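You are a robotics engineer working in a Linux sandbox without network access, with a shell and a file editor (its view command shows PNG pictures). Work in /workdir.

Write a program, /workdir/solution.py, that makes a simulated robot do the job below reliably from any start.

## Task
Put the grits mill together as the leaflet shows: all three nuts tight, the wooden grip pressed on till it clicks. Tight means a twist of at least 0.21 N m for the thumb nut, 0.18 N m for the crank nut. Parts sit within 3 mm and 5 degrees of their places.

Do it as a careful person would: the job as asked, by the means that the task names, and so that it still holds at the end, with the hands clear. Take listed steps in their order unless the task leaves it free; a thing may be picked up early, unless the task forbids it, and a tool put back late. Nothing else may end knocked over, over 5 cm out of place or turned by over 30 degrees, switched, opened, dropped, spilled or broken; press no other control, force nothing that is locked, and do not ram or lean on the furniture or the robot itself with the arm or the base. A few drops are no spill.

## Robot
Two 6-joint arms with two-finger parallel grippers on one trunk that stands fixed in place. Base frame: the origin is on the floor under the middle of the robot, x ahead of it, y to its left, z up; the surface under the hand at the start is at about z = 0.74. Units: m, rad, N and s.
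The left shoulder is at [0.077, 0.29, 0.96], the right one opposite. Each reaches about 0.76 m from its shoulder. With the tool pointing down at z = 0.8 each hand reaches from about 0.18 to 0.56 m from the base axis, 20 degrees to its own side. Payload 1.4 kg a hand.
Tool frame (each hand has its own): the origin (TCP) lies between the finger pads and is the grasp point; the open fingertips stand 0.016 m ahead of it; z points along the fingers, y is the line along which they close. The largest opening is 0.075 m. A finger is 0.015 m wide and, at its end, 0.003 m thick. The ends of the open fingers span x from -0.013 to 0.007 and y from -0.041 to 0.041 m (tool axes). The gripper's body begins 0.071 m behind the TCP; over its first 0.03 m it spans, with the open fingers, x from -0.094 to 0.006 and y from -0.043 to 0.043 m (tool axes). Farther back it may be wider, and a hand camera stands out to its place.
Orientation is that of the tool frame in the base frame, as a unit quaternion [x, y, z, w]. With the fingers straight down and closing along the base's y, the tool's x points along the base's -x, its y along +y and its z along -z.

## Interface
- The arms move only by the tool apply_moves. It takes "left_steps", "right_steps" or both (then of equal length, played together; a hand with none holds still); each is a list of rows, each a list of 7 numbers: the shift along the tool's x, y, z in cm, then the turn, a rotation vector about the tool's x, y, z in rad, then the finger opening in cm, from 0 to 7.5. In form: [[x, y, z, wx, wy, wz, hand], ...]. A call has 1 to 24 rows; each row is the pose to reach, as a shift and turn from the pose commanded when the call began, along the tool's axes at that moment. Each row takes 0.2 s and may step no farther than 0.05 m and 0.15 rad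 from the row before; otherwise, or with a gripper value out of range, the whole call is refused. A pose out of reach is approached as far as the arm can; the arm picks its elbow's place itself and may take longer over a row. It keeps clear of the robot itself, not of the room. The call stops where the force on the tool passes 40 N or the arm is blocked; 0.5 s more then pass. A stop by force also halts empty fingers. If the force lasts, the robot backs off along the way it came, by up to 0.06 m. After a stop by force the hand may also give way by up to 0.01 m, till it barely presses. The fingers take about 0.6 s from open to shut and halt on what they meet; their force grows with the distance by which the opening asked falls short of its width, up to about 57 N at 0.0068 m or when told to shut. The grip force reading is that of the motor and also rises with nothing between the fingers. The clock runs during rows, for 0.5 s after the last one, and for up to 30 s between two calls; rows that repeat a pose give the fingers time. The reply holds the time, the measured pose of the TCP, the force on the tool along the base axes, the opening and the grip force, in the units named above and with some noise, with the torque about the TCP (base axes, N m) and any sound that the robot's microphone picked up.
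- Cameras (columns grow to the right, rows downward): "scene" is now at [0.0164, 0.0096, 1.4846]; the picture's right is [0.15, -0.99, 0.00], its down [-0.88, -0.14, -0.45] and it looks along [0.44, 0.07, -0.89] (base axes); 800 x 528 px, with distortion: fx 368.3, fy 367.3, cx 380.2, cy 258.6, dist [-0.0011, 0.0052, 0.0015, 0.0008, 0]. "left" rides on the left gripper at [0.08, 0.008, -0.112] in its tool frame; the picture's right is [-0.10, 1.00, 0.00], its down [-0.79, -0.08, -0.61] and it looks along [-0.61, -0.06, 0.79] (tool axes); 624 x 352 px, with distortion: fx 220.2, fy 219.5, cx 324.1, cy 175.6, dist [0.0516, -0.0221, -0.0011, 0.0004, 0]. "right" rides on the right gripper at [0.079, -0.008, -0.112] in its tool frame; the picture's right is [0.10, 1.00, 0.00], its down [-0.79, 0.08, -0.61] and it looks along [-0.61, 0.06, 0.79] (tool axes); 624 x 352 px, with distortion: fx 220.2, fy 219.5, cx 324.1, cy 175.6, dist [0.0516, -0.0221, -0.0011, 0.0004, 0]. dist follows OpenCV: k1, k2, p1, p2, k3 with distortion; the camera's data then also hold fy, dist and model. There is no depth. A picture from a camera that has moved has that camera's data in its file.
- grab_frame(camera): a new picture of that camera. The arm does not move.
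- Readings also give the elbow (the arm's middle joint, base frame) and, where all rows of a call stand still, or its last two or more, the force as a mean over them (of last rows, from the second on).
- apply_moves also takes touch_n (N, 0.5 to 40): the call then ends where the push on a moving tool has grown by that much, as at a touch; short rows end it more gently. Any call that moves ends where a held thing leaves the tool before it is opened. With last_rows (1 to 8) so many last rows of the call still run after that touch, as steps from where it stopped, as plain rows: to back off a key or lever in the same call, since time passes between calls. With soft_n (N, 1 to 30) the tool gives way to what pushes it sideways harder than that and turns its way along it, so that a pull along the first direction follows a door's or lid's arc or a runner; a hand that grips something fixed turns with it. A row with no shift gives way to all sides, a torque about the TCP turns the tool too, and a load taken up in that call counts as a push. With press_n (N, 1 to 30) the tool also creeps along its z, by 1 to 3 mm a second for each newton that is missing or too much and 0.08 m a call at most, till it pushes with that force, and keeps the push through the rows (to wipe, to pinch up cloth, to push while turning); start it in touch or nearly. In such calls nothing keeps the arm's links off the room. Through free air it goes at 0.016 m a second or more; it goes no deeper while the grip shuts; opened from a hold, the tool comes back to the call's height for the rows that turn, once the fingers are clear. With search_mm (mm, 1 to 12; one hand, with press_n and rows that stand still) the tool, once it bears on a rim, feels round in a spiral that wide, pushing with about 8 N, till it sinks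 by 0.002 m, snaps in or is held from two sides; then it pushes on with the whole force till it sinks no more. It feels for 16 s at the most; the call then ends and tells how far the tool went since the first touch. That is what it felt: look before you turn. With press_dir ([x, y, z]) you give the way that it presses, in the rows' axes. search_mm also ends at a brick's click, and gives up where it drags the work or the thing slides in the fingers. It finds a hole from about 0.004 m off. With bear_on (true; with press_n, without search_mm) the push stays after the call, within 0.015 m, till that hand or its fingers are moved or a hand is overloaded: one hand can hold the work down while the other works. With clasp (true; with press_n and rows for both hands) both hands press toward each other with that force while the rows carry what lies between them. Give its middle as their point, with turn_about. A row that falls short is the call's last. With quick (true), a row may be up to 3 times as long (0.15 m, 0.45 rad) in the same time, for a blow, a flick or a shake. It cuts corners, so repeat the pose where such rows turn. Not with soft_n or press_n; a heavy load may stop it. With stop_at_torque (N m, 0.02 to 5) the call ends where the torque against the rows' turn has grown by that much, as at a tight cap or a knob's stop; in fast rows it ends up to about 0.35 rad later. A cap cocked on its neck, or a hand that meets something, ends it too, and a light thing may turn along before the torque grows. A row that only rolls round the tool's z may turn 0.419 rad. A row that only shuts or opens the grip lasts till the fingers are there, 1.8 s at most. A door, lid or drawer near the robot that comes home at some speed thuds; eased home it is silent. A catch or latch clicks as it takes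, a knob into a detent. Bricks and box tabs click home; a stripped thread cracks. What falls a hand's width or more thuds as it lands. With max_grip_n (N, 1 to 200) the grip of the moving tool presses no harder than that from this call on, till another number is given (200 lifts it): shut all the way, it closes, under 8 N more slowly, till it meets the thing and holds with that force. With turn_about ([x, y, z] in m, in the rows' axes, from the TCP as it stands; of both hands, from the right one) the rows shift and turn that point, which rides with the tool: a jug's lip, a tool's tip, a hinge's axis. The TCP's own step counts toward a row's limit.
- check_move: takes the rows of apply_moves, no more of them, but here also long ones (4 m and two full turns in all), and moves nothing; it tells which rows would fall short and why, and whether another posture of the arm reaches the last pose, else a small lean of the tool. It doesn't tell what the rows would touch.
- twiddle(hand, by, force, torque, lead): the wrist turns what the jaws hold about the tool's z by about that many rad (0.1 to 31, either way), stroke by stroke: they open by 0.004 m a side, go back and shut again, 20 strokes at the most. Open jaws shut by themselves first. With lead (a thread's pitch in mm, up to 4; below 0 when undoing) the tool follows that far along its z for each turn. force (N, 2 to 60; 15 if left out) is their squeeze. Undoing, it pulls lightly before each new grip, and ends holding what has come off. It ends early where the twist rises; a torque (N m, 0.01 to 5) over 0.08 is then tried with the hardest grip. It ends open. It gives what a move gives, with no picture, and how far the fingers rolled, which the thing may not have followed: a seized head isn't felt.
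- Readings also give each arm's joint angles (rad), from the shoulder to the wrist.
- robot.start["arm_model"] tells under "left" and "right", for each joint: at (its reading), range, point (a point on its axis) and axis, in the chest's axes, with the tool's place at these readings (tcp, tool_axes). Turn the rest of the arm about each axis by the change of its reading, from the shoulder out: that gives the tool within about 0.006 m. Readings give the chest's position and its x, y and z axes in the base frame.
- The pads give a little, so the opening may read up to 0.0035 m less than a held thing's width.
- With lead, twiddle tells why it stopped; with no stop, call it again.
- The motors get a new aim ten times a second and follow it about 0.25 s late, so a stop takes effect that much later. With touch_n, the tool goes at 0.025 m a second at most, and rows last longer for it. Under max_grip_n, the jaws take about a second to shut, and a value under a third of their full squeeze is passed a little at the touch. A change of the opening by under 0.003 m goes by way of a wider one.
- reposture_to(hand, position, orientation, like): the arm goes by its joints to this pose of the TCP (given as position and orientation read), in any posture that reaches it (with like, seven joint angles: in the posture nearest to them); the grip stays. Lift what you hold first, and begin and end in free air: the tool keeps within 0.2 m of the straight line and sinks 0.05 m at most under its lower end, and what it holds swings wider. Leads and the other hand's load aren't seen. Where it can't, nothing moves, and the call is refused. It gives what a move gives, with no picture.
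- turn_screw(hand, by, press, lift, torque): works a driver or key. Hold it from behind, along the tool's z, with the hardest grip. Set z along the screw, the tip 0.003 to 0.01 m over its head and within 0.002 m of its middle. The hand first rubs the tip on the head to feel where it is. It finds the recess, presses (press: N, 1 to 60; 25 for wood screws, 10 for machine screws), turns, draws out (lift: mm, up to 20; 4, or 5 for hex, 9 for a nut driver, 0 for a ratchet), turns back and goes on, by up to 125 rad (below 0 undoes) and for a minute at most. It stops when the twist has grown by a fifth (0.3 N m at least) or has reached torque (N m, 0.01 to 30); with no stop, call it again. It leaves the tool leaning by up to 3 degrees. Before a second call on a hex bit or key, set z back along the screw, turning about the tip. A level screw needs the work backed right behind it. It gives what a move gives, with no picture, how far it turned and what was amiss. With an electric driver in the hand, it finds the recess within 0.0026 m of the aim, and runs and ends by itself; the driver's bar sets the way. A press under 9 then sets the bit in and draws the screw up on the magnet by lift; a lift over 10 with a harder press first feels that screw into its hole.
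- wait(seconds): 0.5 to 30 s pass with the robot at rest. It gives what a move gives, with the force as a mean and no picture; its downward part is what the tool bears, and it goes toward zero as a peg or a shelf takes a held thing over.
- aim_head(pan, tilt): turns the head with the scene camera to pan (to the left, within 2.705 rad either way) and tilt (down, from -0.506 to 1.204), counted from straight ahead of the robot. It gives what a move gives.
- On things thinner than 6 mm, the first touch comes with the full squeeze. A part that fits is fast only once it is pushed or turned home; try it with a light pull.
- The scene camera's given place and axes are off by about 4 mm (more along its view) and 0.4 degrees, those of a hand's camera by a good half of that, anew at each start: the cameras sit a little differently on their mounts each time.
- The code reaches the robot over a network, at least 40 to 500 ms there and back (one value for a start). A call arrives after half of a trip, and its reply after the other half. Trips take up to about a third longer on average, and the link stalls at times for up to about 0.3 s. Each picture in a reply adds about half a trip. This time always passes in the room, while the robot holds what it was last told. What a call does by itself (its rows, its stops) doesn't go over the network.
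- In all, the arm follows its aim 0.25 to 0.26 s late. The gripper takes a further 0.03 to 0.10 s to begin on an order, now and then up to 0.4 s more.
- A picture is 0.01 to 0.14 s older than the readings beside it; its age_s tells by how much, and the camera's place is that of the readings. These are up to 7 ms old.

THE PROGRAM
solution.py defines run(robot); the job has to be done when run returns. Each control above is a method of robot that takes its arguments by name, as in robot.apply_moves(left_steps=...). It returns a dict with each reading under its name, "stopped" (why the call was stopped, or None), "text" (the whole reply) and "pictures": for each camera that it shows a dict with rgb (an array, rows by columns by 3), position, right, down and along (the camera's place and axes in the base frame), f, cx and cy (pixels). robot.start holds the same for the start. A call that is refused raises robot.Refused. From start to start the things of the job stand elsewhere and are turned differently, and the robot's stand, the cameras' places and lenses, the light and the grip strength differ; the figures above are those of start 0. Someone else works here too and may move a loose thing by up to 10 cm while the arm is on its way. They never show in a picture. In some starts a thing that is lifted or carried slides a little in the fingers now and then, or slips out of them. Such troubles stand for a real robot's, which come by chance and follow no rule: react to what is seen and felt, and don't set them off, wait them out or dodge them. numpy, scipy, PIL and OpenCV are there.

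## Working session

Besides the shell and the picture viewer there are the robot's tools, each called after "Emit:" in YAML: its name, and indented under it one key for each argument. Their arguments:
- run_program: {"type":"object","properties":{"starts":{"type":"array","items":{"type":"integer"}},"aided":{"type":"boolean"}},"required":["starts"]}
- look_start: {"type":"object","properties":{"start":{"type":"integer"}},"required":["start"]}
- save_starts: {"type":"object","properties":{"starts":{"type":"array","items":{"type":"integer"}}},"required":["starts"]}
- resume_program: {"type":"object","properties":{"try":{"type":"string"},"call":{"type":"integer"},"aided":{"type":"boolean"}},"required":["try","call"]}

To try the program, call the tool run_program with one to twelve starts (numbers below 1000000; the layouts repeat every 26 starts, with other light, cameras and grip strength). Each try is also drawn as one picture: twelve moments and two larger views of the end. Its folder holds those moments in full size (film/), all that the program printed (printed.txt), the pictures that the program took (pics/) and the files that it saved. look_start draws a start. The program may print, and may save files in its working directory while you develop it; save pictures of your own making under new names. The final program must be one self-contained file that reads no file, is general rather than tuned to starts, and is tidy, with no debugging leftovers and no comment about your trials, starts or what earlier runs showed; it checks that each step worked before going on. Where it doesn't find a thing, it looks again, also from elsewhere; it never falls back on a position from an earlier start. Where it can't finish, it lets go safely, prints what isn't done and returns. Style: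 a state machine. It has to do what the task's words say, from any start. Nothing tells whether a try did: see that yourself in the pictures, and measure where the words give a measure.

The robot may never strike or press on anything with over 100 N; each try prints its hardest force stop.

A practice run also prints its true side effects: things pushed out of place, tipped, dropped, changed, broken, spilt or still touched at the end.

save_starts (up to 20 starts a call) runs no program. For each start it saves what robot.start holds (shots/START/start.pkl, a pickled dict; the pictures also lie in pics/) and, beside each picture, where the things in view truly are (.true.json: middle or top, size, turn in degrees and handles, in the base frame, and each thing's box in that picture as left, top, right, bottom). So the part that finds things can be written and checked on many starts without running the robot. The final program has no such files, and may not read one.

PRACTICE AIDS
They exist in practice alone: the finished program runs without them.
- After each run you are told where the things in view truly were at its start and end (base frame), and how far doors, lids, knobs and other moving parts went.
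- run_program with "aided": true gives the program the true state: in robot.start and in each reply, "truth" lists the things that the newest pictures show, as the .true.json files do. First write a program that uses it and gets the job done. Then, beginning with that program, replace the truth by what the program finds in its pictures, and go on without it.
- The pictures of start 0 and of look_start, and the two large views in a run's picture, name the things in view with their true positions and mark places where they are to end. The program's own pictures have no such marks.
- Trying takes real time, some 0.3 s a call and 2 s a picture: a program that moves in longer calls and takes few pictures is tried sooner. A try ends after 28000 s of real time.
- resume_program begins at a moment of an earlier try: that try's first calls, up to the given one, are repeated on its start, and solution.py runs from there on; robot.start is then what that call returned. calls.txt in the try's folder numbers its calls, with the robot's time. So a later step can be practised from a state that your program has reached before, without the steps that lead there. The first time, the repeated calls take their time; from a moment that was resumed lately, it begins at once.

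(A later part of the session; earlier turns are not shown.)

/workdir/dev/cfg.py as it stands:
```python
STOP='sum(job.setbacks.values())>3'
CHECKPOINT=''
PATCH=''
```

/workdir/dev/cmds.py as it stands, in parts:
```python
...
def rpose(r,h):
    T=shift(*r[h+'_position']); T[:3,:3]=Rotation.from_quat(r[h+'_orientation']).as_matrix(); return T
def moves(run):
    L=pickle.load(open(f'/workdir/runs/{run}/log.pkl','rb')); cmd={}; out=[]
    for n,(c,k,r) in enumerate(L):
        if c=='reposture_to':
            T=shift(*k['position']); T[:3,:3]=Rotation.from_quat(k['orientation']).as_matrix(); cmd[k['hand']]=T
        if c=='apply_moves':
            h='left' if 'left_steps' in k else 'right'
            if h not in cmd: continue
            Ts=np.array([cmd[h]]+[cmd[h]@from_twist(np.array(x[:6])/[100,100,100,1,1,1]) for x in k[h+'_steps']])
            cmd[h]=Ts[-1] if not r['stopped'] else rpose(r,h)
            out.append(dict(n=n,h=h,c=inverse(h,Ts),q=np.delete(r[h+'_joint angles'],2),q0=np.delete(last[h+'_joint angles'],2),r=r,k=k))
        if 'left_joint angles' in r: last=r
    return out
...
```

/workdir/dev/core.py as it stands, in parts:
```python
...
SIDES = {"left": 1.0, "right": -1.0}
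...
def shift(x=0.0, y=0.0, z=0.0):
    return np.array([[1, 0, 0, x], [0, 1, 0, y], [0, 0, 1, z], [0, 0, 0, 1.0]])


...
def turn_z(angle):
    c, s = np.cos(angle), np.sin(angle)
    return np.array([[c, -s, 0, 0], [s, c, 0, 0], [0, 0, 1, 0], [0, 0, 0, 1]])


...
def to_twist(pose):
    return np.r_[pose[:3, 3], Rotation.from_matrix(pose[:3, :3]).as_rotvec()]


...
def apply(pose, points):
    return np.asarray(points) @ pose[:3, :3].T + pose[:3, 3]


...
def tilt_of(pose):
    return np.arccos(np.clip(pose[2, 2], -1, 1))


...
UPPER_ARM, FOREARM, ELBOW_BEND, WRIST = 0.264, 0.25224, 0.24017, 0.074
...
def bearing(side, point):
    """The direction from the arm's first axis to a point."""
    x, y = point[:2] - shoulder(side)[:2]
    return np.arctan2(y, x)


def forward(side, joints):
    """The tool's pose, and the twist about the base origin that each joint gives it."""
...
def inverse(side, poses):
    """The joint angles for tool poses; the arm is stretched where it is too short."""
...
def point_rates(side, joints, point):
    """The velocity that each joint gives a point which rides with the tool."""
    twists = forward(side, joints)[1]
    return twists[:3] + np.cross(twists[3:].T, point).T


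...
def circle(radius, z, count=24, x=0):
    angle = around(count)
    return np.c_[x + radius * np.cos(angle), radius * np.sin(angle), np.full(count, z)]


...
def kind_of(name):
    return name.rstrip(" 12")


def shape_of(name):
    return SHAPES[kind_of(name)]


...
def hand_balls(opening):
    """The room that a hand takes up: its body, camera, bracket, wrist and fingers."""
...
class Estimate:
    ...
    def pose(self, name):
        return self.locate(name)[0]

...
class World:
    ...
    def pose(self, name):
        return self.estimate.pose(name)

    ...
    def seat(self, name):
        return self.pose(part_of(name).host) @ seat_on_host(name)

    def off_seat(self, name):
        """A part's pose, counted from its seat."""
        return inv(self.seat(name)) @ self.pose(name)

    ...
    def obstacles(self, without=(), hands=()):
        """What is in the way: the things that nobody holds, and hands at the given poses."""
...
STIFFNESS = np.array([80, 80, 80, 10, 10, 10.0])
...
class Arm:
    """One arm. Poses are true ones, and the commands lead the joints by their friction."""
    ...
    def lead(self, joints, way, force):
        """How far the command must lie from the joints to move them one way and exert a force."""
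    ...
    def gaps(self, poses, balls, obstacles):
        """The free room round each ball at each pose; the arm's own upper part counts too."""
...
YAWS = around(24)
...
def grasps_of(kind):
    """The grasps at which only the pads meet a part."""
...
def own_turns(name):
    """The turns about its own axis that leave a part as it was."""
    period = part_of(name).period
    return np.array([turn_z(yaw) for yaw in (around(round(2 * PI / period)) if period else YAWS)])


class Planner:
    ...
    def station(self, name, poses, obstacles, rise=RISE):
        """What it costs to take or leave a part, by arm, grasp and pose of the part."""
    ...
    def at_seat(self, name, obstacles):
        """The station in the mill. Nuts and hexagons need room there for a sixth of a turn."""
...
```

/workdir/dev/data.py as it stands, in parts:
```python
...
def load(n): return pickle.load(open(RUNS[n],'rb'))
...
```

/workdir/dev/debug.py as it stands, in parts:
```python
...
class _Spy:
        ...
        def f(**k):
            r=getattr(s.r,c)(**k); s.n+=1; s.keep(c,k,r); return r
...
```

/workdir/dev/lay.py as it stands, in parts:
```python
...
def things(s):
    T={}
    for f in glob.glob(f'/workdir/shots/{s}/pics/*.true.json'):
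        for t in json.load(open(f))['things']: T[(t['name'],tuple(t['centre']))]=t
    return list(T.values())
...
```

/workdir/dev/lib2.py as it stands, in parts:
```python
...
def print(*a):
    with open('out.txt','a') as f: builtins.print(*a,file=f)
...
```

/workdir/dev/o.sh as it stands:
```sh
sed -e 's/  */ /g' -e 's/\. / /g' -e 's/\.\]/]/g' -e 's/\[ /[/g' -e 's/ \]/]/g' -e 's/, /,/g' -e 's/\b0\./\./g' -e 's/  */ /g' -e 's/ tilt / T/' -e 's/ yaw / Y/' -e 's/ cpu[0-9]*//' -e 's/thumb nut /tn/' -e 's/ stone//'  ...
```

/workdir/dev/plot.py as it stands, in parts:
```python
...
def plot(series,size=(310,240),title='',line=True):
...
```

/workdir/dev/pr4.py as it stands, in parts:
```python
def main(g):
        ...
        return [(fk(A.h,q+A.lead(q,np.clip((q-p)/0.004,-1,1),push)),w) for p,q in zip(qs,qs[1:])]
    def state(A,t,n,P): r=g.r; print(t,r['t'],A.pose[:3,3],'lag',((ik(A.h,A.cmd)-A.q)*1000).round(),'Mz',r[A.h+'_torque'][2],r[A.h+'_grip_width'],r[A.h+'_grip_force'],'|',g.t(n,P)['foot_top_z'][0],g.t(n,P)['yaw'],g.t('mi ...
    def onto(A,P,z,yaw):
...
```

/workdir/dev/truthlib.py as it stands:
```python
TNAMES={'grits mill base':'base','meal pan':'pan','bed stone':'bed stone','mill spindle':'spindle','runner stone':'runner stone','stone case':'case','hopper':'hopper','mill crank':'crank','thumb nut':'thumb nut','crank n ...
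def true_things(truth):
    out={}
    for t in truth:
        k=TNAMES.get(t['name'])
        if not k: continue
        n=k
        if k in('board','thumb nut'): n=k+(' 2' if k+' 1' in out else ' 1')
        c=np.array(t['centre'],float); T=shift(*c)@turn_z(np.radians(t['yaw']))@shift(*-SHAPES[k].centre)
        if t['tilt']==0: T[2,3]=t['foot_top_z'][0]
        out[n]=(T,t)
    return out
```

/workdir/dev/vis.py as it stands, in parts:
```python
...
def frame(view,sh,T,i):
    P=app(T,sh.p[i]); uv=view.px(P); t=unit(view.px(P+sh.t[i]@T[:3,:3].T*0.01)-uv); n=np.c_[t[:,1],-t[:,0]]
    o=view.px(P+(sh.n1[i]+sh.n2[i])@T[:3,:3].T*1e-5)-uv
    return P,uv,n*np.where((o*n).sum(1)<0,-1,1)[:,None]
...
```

```bash
cd /workdir/dev; python - <<'P'
from cmds import *
class A: side='left'; load=0
for run in ('017_start14','017_start22','017_start17'):
  M=moves(run)
  for h in SIDES:
    A.side=h; o=[]
    for m in M:
        c=m['c']
        if m['h']!=h or len(c)<9 or m['r'][h+'_grip_force']>5 or not np.allclose(c[-1],c[-2]) or m['k'].get('quick'): continue
        d=c[-1]-c[-5]
        if np.abs(d).min()<0.012 or m['q'][1]<-.3: continue
        q=c[-1]-Arm.lead(A,m['q'],np.sign(d),0); T=forward(h,q)[0]; R=forward(h,m['q'])[0]
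        o.append(f"{m['n']}:"+','.join('%.0f'%x for x in (R-T)[:3,3]*1000)+'|'+','.join('%.0f'%x for x in to_twist(R@inv(T))[3:]*1000))
    print(run,h,' '.join(o).replace('-0','0'))
L=pickle.load(open('/workdir/runs/017_start14/log.pkl','rb'))
for n,(c,k,r) in enumerate(L):
    if c=='reposture_to':
        h=k['hand']; T=shift(*k['position']); T[:3,:3]=Rotation.from_quat(k['orientation']).as_matrix()
        print(n,h[0],((inverse(h,T)-np.delete(r[h+'_joint angles'],2))*1000).round(),end=' ')
P
```

```text
017_start14 left 26:0,0,-2|3,6,-4 878:0,1,0|0,2,0
017_start14 right 16:0,0,2|3,-4,-3
017_start22 left 64:-1,-1,-1|-3,3,1 309:1,0,1|-1,-1,4
017_start22 right 17:0,2,1|4,-5,2 225:1,0,-1|2,1,1
017_start17 left 175:-2,0,-1|-7,7,4
017_start17 right 19:1,-2,0|0,0,2
1 l [ 2. -0. -0.  0. -2. -0.] 3 r [ 0. -0. -0.  0.  0.  0.] 303 l [  2.  -4.  -4.  -9.  -4. -16.] 327 l [  0.  -4.  -4.  -4.  -1. -14.] 336 l [  2.  -4.  -3.  -2.   0. -10.] 355 l [  1.  -2.  -2.  -8.  -3. -14.] 369 l [  2.  -4.  -2. -12.  -1. -12.] 378 l [  0.  -4.  -4.  -3.  -2. -17.] 392 l [  0.  -3.  -4.  -9.  -2. -18.] 501 l [ -2.  -2.  -4.   7.  -2. -17.] 
```

```bash
cd /workdir/dev; cat plot.py | head -30; cat > fr.py <<'E'
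from cmds import *
class A: side='left'; load=0
def samples(run,h):
    A.side=h; out=[]
    for m in moves(run):
        c=m['c']
        if m['h']!=h or not np.allclose(c[-1],c[-2]) or m['k'].get('quick') or m['r']['stopped'] or m['q'][1]<-.3: continue
        q=m['q0'].copy(); way=np.zeros(6); dist=np.zeros(6)
        for x in c[1:]:
            hi=x-Arm.lead(A,x,-1,0); lo=x-Arm.lead(A,x,1,0); n=np.clip(q,lo,hi); d=n-q
            dist=np.where(np.sign(d)*way<0,0,dist)+abs(d); way=np.where(d!=0,np.sign(d),way); q=n
        ok=(dist>0.012)&(np.minimum(abs(q-lo),abs(q-hi))<1e-4)
        out.append((m['n'],m['q'],way*ok,(m['q']-q)*1000,m['r'][h+'_grip_force']>5,c))
    return out
if __name__=='__main__':
    im=np.full((6*150,1500,3),255,np.uint8)
    for col,(run,h) in enumerate(product(sys.argv[1:3],SIDES)):
        S=samples(run,h)
        for j in range(6):
            for v in(-10,0,10): cv2.line(im,(col*375,j*150+75-v*4),(col*375+365,j*150+75-v*4),(0,0,0) if v==0 else (210,210,210))
            for i,(n,q,w,e,g,c) in enumerate(S):
                if w[j]: cv2.circle(im,(col*375+int(360*i/len(S)),int(j*150+75-np.clip(e[j],-18,18)*4)),1 if g else 3,(0,0,255) if w[j]>0 else (255,0,0),-1)
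    cv2.imwrite('/workdir/v/a.png',im)
E
python fr.py 017_start14 017_start22
```

```text
import cv2, numpy as np
COL=[(200,0,0),(0,0,220),(0,150,0),(0,140,220),(160,0,160),(120,120,0),(0,0,0)]
def plot(series,size=(310,240),title='',line=True):
    W,H=size; im=np.full((H,W,3),255,np.uint8); al=np.vstack(series); lo=al.min(0); hi=al.max(0)+1e-9
    f=lambda p:np.c_[30+(p[:,0]-lo[0])/(hi[0]-lo[0])*(W-36),H-16-(p[:,1]-lo[1])/(hi[1]-lo[1])*(H-32)].astype(np.int32)
    if lo[1]<0<hi[1]: cv2.polylines(im,[f(np.array([[lo[0],0],[hi[0],0]]))],False,(190,190,190))
    for s,c in zip(series,COL*9):
        if line: cv2.polylines(im,[f(s)],False,c,1,cv2.LINE_AA)
        else:
            for p in f(s): cv2.circle(im,tuple(p),1,c,-1)
    for t,p in ((title,(60,11)),('%.3g'%hi[1],(0,20)),('%.3g'%lo[1],(0,H-16)),('%.3g'%lo[0],(30,H-3)),('%.3g'%hi[0],(W-40,H-3))): cv2.putText(im,t,p,0,0.4,(0,0,0))
    return im
```

View /workdir/v/a.png

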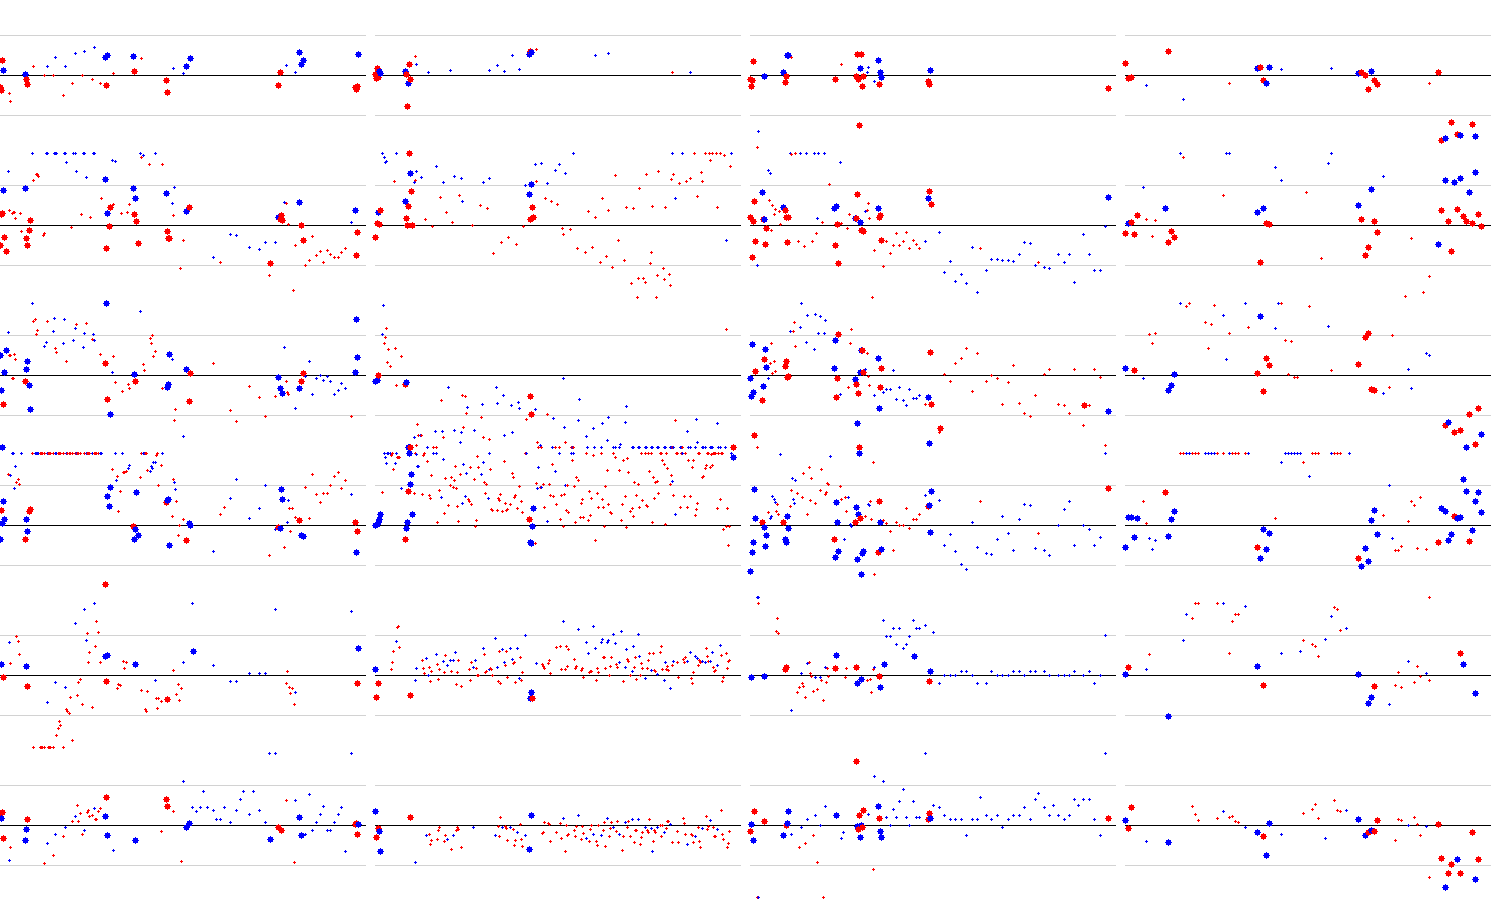

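```bash
cd /workdir/dev; python - <<'P'
from fr import *
for run,h in (('017_start14','right'),('017_start22','right')):
    o=[]
    for n,q,w,e,g,c in samples(run,h):
        if n>700 and '14' in run or 535<n<644 and '14' in run: continue
        if g and n%4: continue
        D=forward(h,q)[0]-forward(h,q-e/1000)[0]; a=bearing(h,forward(h,q)[0][:3,3]); d=turn_z(-a)[:3,:3]@D[:3,3]*1000
        o.append(f"{n}{'g'*int(g)} e{q[2]:.2f}/{c[:,2].min():.2f}:{e[1]:.0f},{e[2]:.0f},{e[3]:.0f}({d[0]:.1f},{d[2]:.1f})")
    print(run,h,'; '.join(o)); print()
P
dev=1; cd ..; dev/o.sh 017_start22 130 | grep -B4 "fingers met" | head -24
```

```text
017_start14 right 16 e1.09/1.07:-3,-2,-0(0.5,1.8); 18 e1.08/1.07:-2,-6,0(1.4,2.5); 205 e1.11/1.09:0,-1,0(0.3,0.2); 207 e1.26/1.09:3,-0,1(-0.4,-1.5); 209 e1.26/1.25:0,0,1(-0.4,-0.2); 210 e1.25/1.23:4,-7,3(0.8,0.1); 212g e1.14/1.11:19,10,8(-6.5,-13.1); 216g e1.11/1.03:17,8,18(-5.4,-12.2); 220g e1.36/1.32:12,6,21(-7.1,-9.4); 224g e1.41/1.39:0,0,19(-4.4,-1.5); 232g e1.47/1.46:0,0,17(-3.9,-1.4); 236 e1.49/1.48:0,0,0(0.0,0.0); 237 e1.52/1.48:6,-2,-4(1.2,-1.7); 243 e1.61/1.59:2,-2,-1(0.6,-0.2); 404 e1.98/1.99:-0,-6,1(2.2,1.2); 406 e1.78/1.79:5,-20,8(4.7,2.6); 513 e0.75/0.81:30,-77,20(10.6,5.1); 515 e1.72/0.79:13,-29,10(6.0,2.4); 517 e1.68/1.69:8,-30,13(6.5,4.4); 518 e1.68/1.68:-0,-6,3(1.6,1.7); 520g e1.57/1.56:11,-16,8(2.2,-0.5); 524g e1.26/1.22:9,-12,15(-0.5,-1.1); 528g e1.29/1.28:12,-15,15(0.1,-1.8); 532g e1.26/1.26:1,-7,-1(1.8,1.7); 648 e1.95/1.91:1,-5,-4(2.9,0.7); 650 e2.33/1.97:10,-10,-5(3.6,-0.4); 652 e2.30/2.30:4,-18,-0(6.8,2.7); 653 e2.29/2.29:2,-6,4(1.2,0.5); 656g e1.11/1.11:11,-16,10(1.2,-0.6); 660g e1.07/1.07:0,-18,9(1.7,4.8); 664g e1.09/1.08:0,-4,10(-1.5,0.7); 672g e1.15/1.14:0,-5,7(-0.5,1.1); 680g e1.11/1.11:-2,-1,0(0.3,1.2); 684g e1.15/1.14:0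,-2,7(-1.2,0.3); 688g e1.21/1.17:13,-17,10(1.5,-1.3); 692g e1.17/1.17:-1,-4,3(0.3,1.4); 700g e1.19/1.20:2,-11,12(-0.2,1.8)

017_start22 right 17 e0.97/0.95:-2,2,-6(1.0,0.9); 19 e0.96/0.95:0,-10,2(1.8,3.0); 30 e1.89/1.88:1,-3,2(0.7,0.6); 32 e1.92/1.88:-2,1,-3(0.6,0.6); 33 e1.92/1.91:2,2,2(-1.6,-1.4); 36g e1.53/1.50:1,5,0(-1.9,-2.1); 40g e1.64/1.61:1,10,-4(-2.9,-2.9); 42 e1.64/1.63:0,0,0(0.0,0.0); 43 e1.62/1.61:4,-9,8(0.6,0.5); 183 e1.60/1.59:-4,-4,-3(2.4,3.9); 185 e1.54/1.52:-2,-3,1(0.8,1.6); 186 e1.48/1.46:-3,0,3(-0.3,1.2); 188g e1.43/1.39:31,22,26(-15.6,-28.0); 192g e1.31/1.24:2,19,33(-11.4,-11.2); 196g e1.31/1.29:0,1,26(-5.6,-3.9); 200g e1.44/1.40:17,13,34(-11.8,-16.6); 204g e1.48/1.46:8,0,19(-5.0,-6.0); 212g e1.55/1.53:3,3,25(-6.6,-5.2); 216 e1.61/1.60:0,0,0(0.0,0.0); 217 e1.68/1.60:3,0,-6(0.9,-1.0); 223 e0.82/0.79:-9,15,-8(-0.6,0.7); 225 e1.31/0.79:4,-4,-1(0.9,-0.9); 227 e1.35/1.32:0,4,-6(-0.3,-1.3); 228 e1.36/1.35:0,2,-2(-0.3,-0.6); 232g e1.24/1.19:3,23,10(-6.6,-11.2); 236g e1.41/1.37:6,0,33(-7.1,-6.7); 244g e1.60/1.56:4,17,12(-8.2,-9.5); 248g e1.60/1.59:0,0,21(-4.5,-2.6); 256g e1.68/1.67:0,0,25(-5.1,-3.4); 260g e1.71/1.71:0,0,0(0.0,0.0); 261 e1.71/1.71:0,0,0(0.0,0.0); 262 e1.79/1.71:5,3,-8(0.6,-2.2); 268 e2.06/2.05:1,8,-10(-0.7,-2.0); 282 e2.35/2.30:-8,9,-6(-1.2,-0.0); 387 e1.96/1.89:-6,10,-9(-0.9,-0.4); 389 e2.14/1.96:9,-4,1(-0.1,-1.9); 391 e2.17/2.16:1,-4,4(0.6,0.5); 392 e2.18/2.18:-2,2,-2(0.1,0.3); 396g e1.20/1.18:-4,3,2(-1.1,0.8); 404g e1.29/1.28:-18,2,0(1.2,8.0); 408g e1.28/1.27:-3,-3,6(-0.1,2.3); 412g e1.28/1.27:-17,0,-3(2.4,8.3); 416g e1.29/1.27:0,-6,5(0.6,1.5); 417 e1.29/1.29:0,0,0(0.0,0.0); 418 e1.28/1.26:-5,3,-4(0.5,1.6); 719 e1.26/1.25:4,-15,4(3.0,2.1); 721 e1.99/1.25:11,-13,3(2.6,-0.8); 723 e1.96/1.95:1,-12,-4(5.2,3.5); 724 e1.93/1.93:-7,-18,-2(8.1,8.3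); 725 e1.96/1.93:11,-14,2(3.6,0.1); 729 e1.28/1.28:4,-14,2(3.7,1.9); 731 e1.97/1.28:12,-14,2(3.3,-0.5); 733 e1.97/1.98:2,-5,11(-0.9,-0.3); 734 e1.93/1.93:1,-19,8(5.1,4.4); 735 e1.96/1.93:8,-10,-4(3.6,0.1); 739 e1.31/1.30:0,-10,-1(3.2,2.2); 741 e1.96/1.30:13,-17,6(3.5,-0.4); 743 e1.96/1.97:3,-8,8(0.9,0.7); 744 e1.93/1.93:-0,-15,3(5.0,4.3)

 rec 269 r tn1 True e[-8 -0 -2] T1/0 Y-0/47
#269 t610 PICK tn1
 plan left .38 True [36.2 13.8 82.5]
 look 274 l th179 e[-8 -0 -1] T1/0 Y-0/47
>>> tn1: the fingers met something
--
 rec 720 r hopper True e[-9 -2 -1] T1/0 Y180/-101
#720 t1557 PICK hopper
 plan right .5 True [40.5 7.3 82.5]
 look 722 r hor61 e[-8 -2 -2] T0/0 Y180/-101
>>> hopper: the fingers met something
--
 rec 730 r hopper True e[-9 -2 -1] T1/0 Y180/-94
#730 t1583 PICK hopper
 plan right .5 True [40.5 7.3 82.5]
 look 732 r hor60 e[-8 -1 -2] T0/0 Y180/-94
>>> hopper: the fingers met something
--
 rec 740 r hopper True e[-8 -1 -2] T1/0 Y180/-95
#740 t1609 PICK hopper
 plan right .5 True [40.5 7.3 82.5]
 look 742 r hor61 e[-8 -1 -2] T1/0 Y180/-95
>>> hopper: the fingers met something
```

```bash
cd /workdir/dev; cat > ck.py <<'E'
import pickle,gzip,io,sys; sys.path[:0]=['/workdir/dev']
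import core
class U(pickle.Unpickler):
    def persistent_load(s,k): return s.robot if k=='ROBOT' else eval(k,vars(core))
def cks(run): return pickle.load(open(f'/workdir/runs/{run}/cks.pkl','rb'))
def unpack(b,robot=None):
    u=U(io.BytesIO(gzip.decompress(b))); u.robot=robot; return u.load()[1]
E
python - <<'P'
from fr import *
from ck import *
from collections import defaultdict
F=defaultdict(list); W=defaultdict(list)
for run in ('017_start14','017_start22','017_start0','017_start17'):
    C={n:unpack(b) for n,b in cks(run).items()}; ns=sorted(C)
    first=min([m['n'] for m in moves(run) if m['r']['stopped']]+[9999])
    for h in SIDES:
        for n,q,w,e,g,c in samples(run,h):
            if n>first: continue
            j=C[max(k for k in ns if k<n)]; k0=max(k for k in ns if k<n)
            if not g:
                far=UPPER_ARM*np.sin(q[1])-.35+FOREARM*np.sin(q[1]+q[2]-ELBOW_BEND)
                for i in range(6):
                    if w[i]: F[i,int(w[i])].append((e[i],far,np.abs(c[-1,i]-c[-4,i])*100,len(c)>8))
            elif j.state.name in('INSERT','SET_DOWN') and n-k0<=(3 if j.name not in('pan','bed stone','case') else 6):
                com=apply(forward(h,q)[0]@j.world.estimate.frame[j.name],shape_of(j.name).centre); s=-point_rates(h,q,com)[2]/STIFFNESS*1000
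                for i in range(1,6):
                    if w[i]: W[kind_of(j.name)].append((i,s[i],e[i],w[i]))
for k in sorted(F):
    a=np.array(F[k],float); X=np.c_[np.ones(len(a)),a[:,1:3]]; b=np.linalg.lstsq(X,a[:,0],rcond=None)[0]
    print(k,len(a),'mean %.1f sd %.1f'%(a[:,0].mean(),a[:,0].std()),b.round(1),'%.1f'%(a[:,0]-X@b).std())
for k,v in W.items():
    a=np.array(v); a[:,2]-=[np.mean([x[0] for x in F[int(i),int(w)]]) for i,_,_,w in a]; print(k,len(a),'W %.2f'%(a[:,1]@a[:,2]/(a[:,1]@a[:,1])),[ '%.1f'%(b[:,1]@b[:,2]/(b[:,1]@b[:,1]+1e-9)) for b in (a[a[:,0]==i] for i in (1,2,3,4))])
P
```

```text
Traceback (most recent call last):
  File "<stdin>", line 15, in <module>
IndexError: index -4 is out of bounds for axis 0 with size 3
```

```bash
cd /workdir/dev; cat > fr2.py <<'P'
from fr import *
from ck import *
from collections import defaultdict
import glob
F=defaultdict(list); W=defaultdict(list)
for run in [f.split('/')[-1] for f in glob.glob(f'/workdir/runs/{sys.argv[1]}_*')]:
    C={n:unpack(b) for n,b in cks(run).items()}; ns=sorted(C)
    first=min([m['n'] for m in moves(run) if m['r']['stopped']]+[9999]) if sys.argv[1]=='017' else 9999
    for h in SIDES:
        for n,q,w,e,g,c in samples(run,h):
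            if n>first or len(c)<4: continue
            j=C[max(k for k in ns if k<n)]; k0=max(k for k in ns if k<n)
            if not g:
                far=UPPER_ARM*np.sin(q[1])-.35+FOREARM*np.sin(q[1]+q[2]-ELBOW_BEND)
                for i in range(6):
                    if w[i]: F[i,int(w[i])].append((e[i],far,np.abs(c[-1,i]-c[-4,i])*100,len(c)>8))
            elif j.state.name in('INSERT','SET_DOWN') and n-k0<=(3 if j.name not in('pan','bed stone','case') else 6):
                com=apply(forward(h,q)[0]@j.world.estimate.frame[j.name],shape_of(j.name).centre); s=-point_rates(h,q,com)[2]/STIFFNESS*1000
                for i in range(1,6):
                    if w[i]: W[kind_of(j.name)].append((i,s[i],e[i],w[i]))
for k in sorted(F):
    a=np.array(F[k],float); X=np.c_[np.ones(len(a)),a[:,1:3]]; b=np.linalg.lstsq(X,a[:,0],rcond=None)[0]
    print(k,len(a),'mean %.1f sd %.1f'%(a[:,0].mean(),a[:,0].std()),b.round(1),'%.1f'%(a[:,0]-X@b).std())
for k,v in W.items():
    a=np.array(v); a[:,2]-=[np.mean([x[0] for x in F[int(i),int(w)]]) for i,_,_,w in a]; print(k,len(a),'W %.2f'%(a[:,1]@a[:,2]/(a[:,1]@a[:,1])),[ '%.1f'%(b[:,1]@b[:,2]/(b[:,1]@b[:,1]+1e-9)) for b in (a[a[:,0]==i] for i in (1,2,3,4))])
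P
python fr2.py 017; python - <<'P'
from ck import *
from core import *
np.set_printoptions(suppress=True,linewidth=200,precision=3)
for run in ('017_start0','017_start17'):
    C=cks(run); j=[j for j in map(unpack,C.values()) if j.state.name=='RECOVER'][0]; w=j.world; P=j.planner; n=j.name; ob=w.obstacles([n])
    st=P.station(n,w.pose(n)@own_turns(n),ob); g=P.at_seat(n,ob)
    print(n,w.pose(n)[:3,3],tilt_of(w.pose(n)),np.isfinite(st.costs).sum((1,2)),np.isfinite(g.costs).sum((1,2)),w.off_seat('case')[:3,3]*1000,tilt_of(w.off_seat('case')))
    gr=[x for x in grasps_of('thumb nut') if abs(x.pitch-.26)<.01][0]; b=hand_balls(.0415)
    for y in YAWS[::3]:
        G=j.arms[0].gaps(w.seat(n)@turn_z(y)@gr.pose,b,ob); r=G/np.clip(.4*b[:,3],.0006,.006); print('%.1f'%(G[r.argmin()]*1000),(b[r.argmin()]*1000).round(),end='; ')
P
```

```text
(0, -1) 35 mean 1.7 sd 2.5 [ 1.2 -3.   0.6] 2.4
(0, 1) 67 mean -0.8 sd 2.7 [-0.8  0.5 -0. ] 2.7
(1, -1) 51 mean 4.4 sd 3.6 [  1.6 -16.8   1.2] 3.0
(1, 1) 110 mean -0.7 sd 3.7 [-1.5  0.4  0.3] 3.7
(2, -1) 70 mean -0.9 sd 6.8 [ -2.  -28.1   1.5] 6.6
(2, 1) 65 mean -1.7 sd 5.3 [-0.8 -8.2 -0.5] 5.1
(3, -1) 121 mean 1.0 sd 5.8 [-1.9  4.1  1.2] 5.5
(3, 1) 39 mean -0.7 sd 4.9 [-0.3 30.1 -0.1] 4.5
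(4, -1) 24 mean 0.1 sd 3.4 [-2.1 -2.5  4.2] 3.1
(4, 1) 21 mean -0.9 sd 2.6 [-0.1 -2.3 -0.4] 2.5
(5, -1) 46 mean -1.4 sd 3.1 [-1.9  0.2  0.3] 2.9
(5, 1) 47 mean 2.4 sd 3.8 [  3.9 -13.7  -0.5] 3.0
pan 45 W 1.24 ['1.1', '1.2', '1.4', '0.8']
bed stone 40 W 3.61 ['2.8', '3.5', '4.0', '3.8']
spindle 21 W 1.75 ['1.2', '2.2', '2.3', '-8.6']
runner stone 23 W 3.42 ['3.1', '3.0', '3.7', '3.0']
case 43 W 2.36 ['2.1', '1.7', '2.5', '1.2']
thumb nut 11 W 0.81 ['0.6', '-0.4', '3.0', '-0.3']
hopper 7 W 0.70 ['0.4', '3.5', '-0.5', '0.8']
thumb nut 2 [ 0.342 -0.386  0.737] 0.06670209755192338 [0 0] [55 43] [0.164 0.567 0.287] 0.004658682236012455
27.0 [-82.  35. -60.  14.]; 8.7 [-67. -32. -45.  11.]; 24.9 [-23. -35. -60.  14.]; 29.3 [-12. -39. -88.  21.]; 23.3 [  75.   -8. -114.   20.]; 29.9 [-12.  39. -88.  21.]; 25.0 [-23.  35. -60.  14.]; 9.3 [-67.  32. -45.  11.]; thumb nut 1 [ 0.471 -0.297  0.737] 0.01726035700120529 [0 0] [25 10] [0. 0. 0.] 1.4901161193847656e-08
23.2 [  75.    8. -114.   20.]; 30.0 [-12.  39. -88.  21.]; 25.8 [-23.  35. -60.  14.]; 12.4 [-67.  35. -60.  14.]; 11.3 [  93.   -8. -114.   20.]; 9.9 [  93.    8. -114.   20.]; 25.8 [-23. -35. -60.  14.]; 30.0 [-12. -39. -88.  21.]; 
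```

```bash
cd /workdir/dev; python - <<'P'
from fr import *
import lay
S={(r,h):[s for s in samples(r,h) if not s[4]] for r in ('017_start14','017_start22','017_start0','017_start17') for h in SIDES}
first={r:min([m['n'] for m in moves(r) if m['r']['stopped']]+[9999]) for r,h in S}
for g,x in ((0,0),(.15,0),(.3,0),(.15,.15),(.3,.15),(.5,.25)):
    E=[[] for _ in range(6)]
    for (r,h),ss in S.items():
        t=np.zeros((3,6))
        for n,q,w,e,_,c in ss:
            if n>first[r]: break
            for i in range(6):
                if w[i]: k=int(w[i]); d=e[i]-t[k,i]; E[i].append(d); t[k,i]+=g*d; t[-k,i]+=x*d
    print(g,x,np.array([np.sqrt(np.mean(np.square(e))) for e in E]).round(1))
im=np.full((500,1500,3),255,np.uint8); import plot
for k,((r,h),ss) in enumerate(S.items()):
    for n,q,w,e,_,c in ss:
        if n>first[r]: break
        for col,i in enumerate((1,2,3)):
            if w[i]: cv2.circle(im,(col*500+int((q[i]-(0,.7,-.2)[col])*(400,280,330)[col]),int(125+250*(w[i]<0)-e[i]*7)),3,(plot.COL*2)[k],-1)
cv2.line(im,(0,125),(1500,125),0);cv2.line(im,(0,375),(1500,375),0);cv2.imwrite('../v/a.png',im)
print({t['name']:t['size'] for t in lay.things(0)})
P
```

```text
0 0 [2.9 4.5 6.3 5.7 3.2 4. ]
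0.15 0 [2.8 4.  6.5 5.7 3.1 3.7]
0.3 0 [2.9 4.  6.8 6.  3.1 3.7]
0.15 0.15 [3.  4.6 6.5 5.8 3.4 4.1]
0.3 0.15 [3.  4.2 6.8 6.  3.2 3.8]
0.5 0.25 [3.1 4.3 7.2 6.4 3.3 3.9]
{'grits mill base': [0.2, 0.144, 0.097], 'meal pan': [0.132, 0.132, 0.022], 'bed stone': [0.09, 0.09, 0.034], 'mill spindle': [0.016, 0.014, 0.143], 'runner stone': [0.09, 0.09, 0.038], 'stone case': [0.182, 0.102, 0.058], 'hopper': [0.086, 0.086, 0.054], 'mill crank': [0.105, 0.024, 0.028], 'thumb nut': [0.028, 0.028, 0.015], 'crank nut': [0.026, 0.026, 0.016], 'crank grip': [0.026, 0.026, 0.041], 'white board': [0.25, 0.3, 0.04], 'leaflet': [0.42, 0.193, 0.265]}
```

View /workdir/v/a.png

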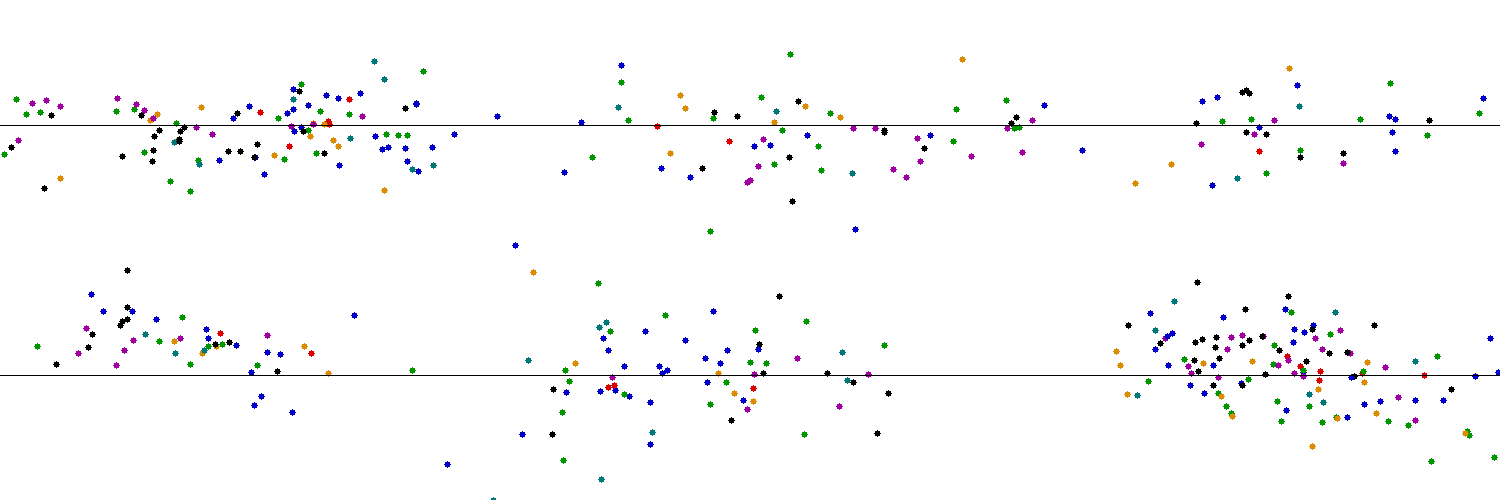

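```bash
cd /workdir; ls; ls dev dev/src; wc dev/src/*; cat dev/build.sh dev/dbg.sh dev/o.sh; nproc
```

```text
dev
p
pics
runs
shots
solution.py
start0
v
dev:
ba.py
build.sh
c1.py
c2.py
cfg.py
ck.py
cmds.py
core.py
data.py
dbg.sh
debug.py
dims.json
dump.py
fake.py
fr.py
fr2.py
geo.py
ims.py
kin.py
lay.py
lib0.py
lib1.py
lib2.py
mont.py
o.sh
plot.py
pr1.py
pr2.py
pr3.py
pr4.py
pr5.py
pr6.py
src
src_v1
t1.py
t10.py
t11.py
t12.py
t13.py
t14.py
t15.py
t16.py
t2.py
t3.py
t4.py
t5.py
t6.py
t7.py
t8.py
t9.py
truthlib.py
vis.py

dev/src:
10_base.py
20_shapes.py
30_view.py
40_world.py
45_eyes.py
50_arm.py
60_plan.py
65_skills.py
70_job.py
   171    812   5792 dev/src/10_base.py
   249   1646  12975 dev/src/20_shapes.py
   299   1745  15475 dev/src/30_view.py
   161    734   7005 dev/src/40_world.py
   228   1333  12397 dev/src/45_eyes.py
   224   1217  11082 dev/src/50_arm.py
   231   1465  13081 dev/src/60_plan.py
   216   1149  10349 dev/src/65_skills.py
   285   1247  13081 dev/src/70_job.py
  2064  11348 101237 total
#!/bin/bash
# usage: build.sh [extra files appended]
cd /workdir
python - "$@" <<'P'
import sys,glob
parts=[open(f).read().strip('\n') for f in sorted(glob.glob('dev/src/*.py'))]
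core='\n\n\n'.join(parts)+'\n'
open('dev/core.py','w').write(core)
open('solution.py','w').write(core+''.join('\n\n'+open(f).read() for f in sys.argv[1:]))
P
#!/bin/bash
# usage: dbg.sh [STOP-expr] [try call] [patch]
cd /workdir
python - "$@" <<'P'
import sys,pickle,base64
a=sys.argv[1:]+['']*4
ck=base64.b64encode(pickle.load(open(f'runs/{a[1]}/cks.pkl','rb'))[int(a[2])]).decode() if a[1] else ''
open('dev/cfg.py','w').write(f'STOP={a[0] or "False"!r}\nCHECKPOINT={ck!r}\nPATCH={a[3]!r}\n')
P
dev/build.sh dev/truthlib.py dev/cfg.py dev/debug.py
sed -e 's/  */ /g' -e 's/\. / /g' -e 's/\.\]/]/g' -e 's/\[ /[/g' -e 's/ \]/]/g' -e 's/, /,/g' -e 's/\b0\./\./g' -e 's/  */ /g' -e 's/ tilt / T/' -e 's/ yaw / Y/' -e 's/ cpu[0-9]*//' -e 's/thumb nut /tn/' -e 's/ stone//' /workdir/runs/$1/out.txt | cut -c1-${2:-400}
2
```

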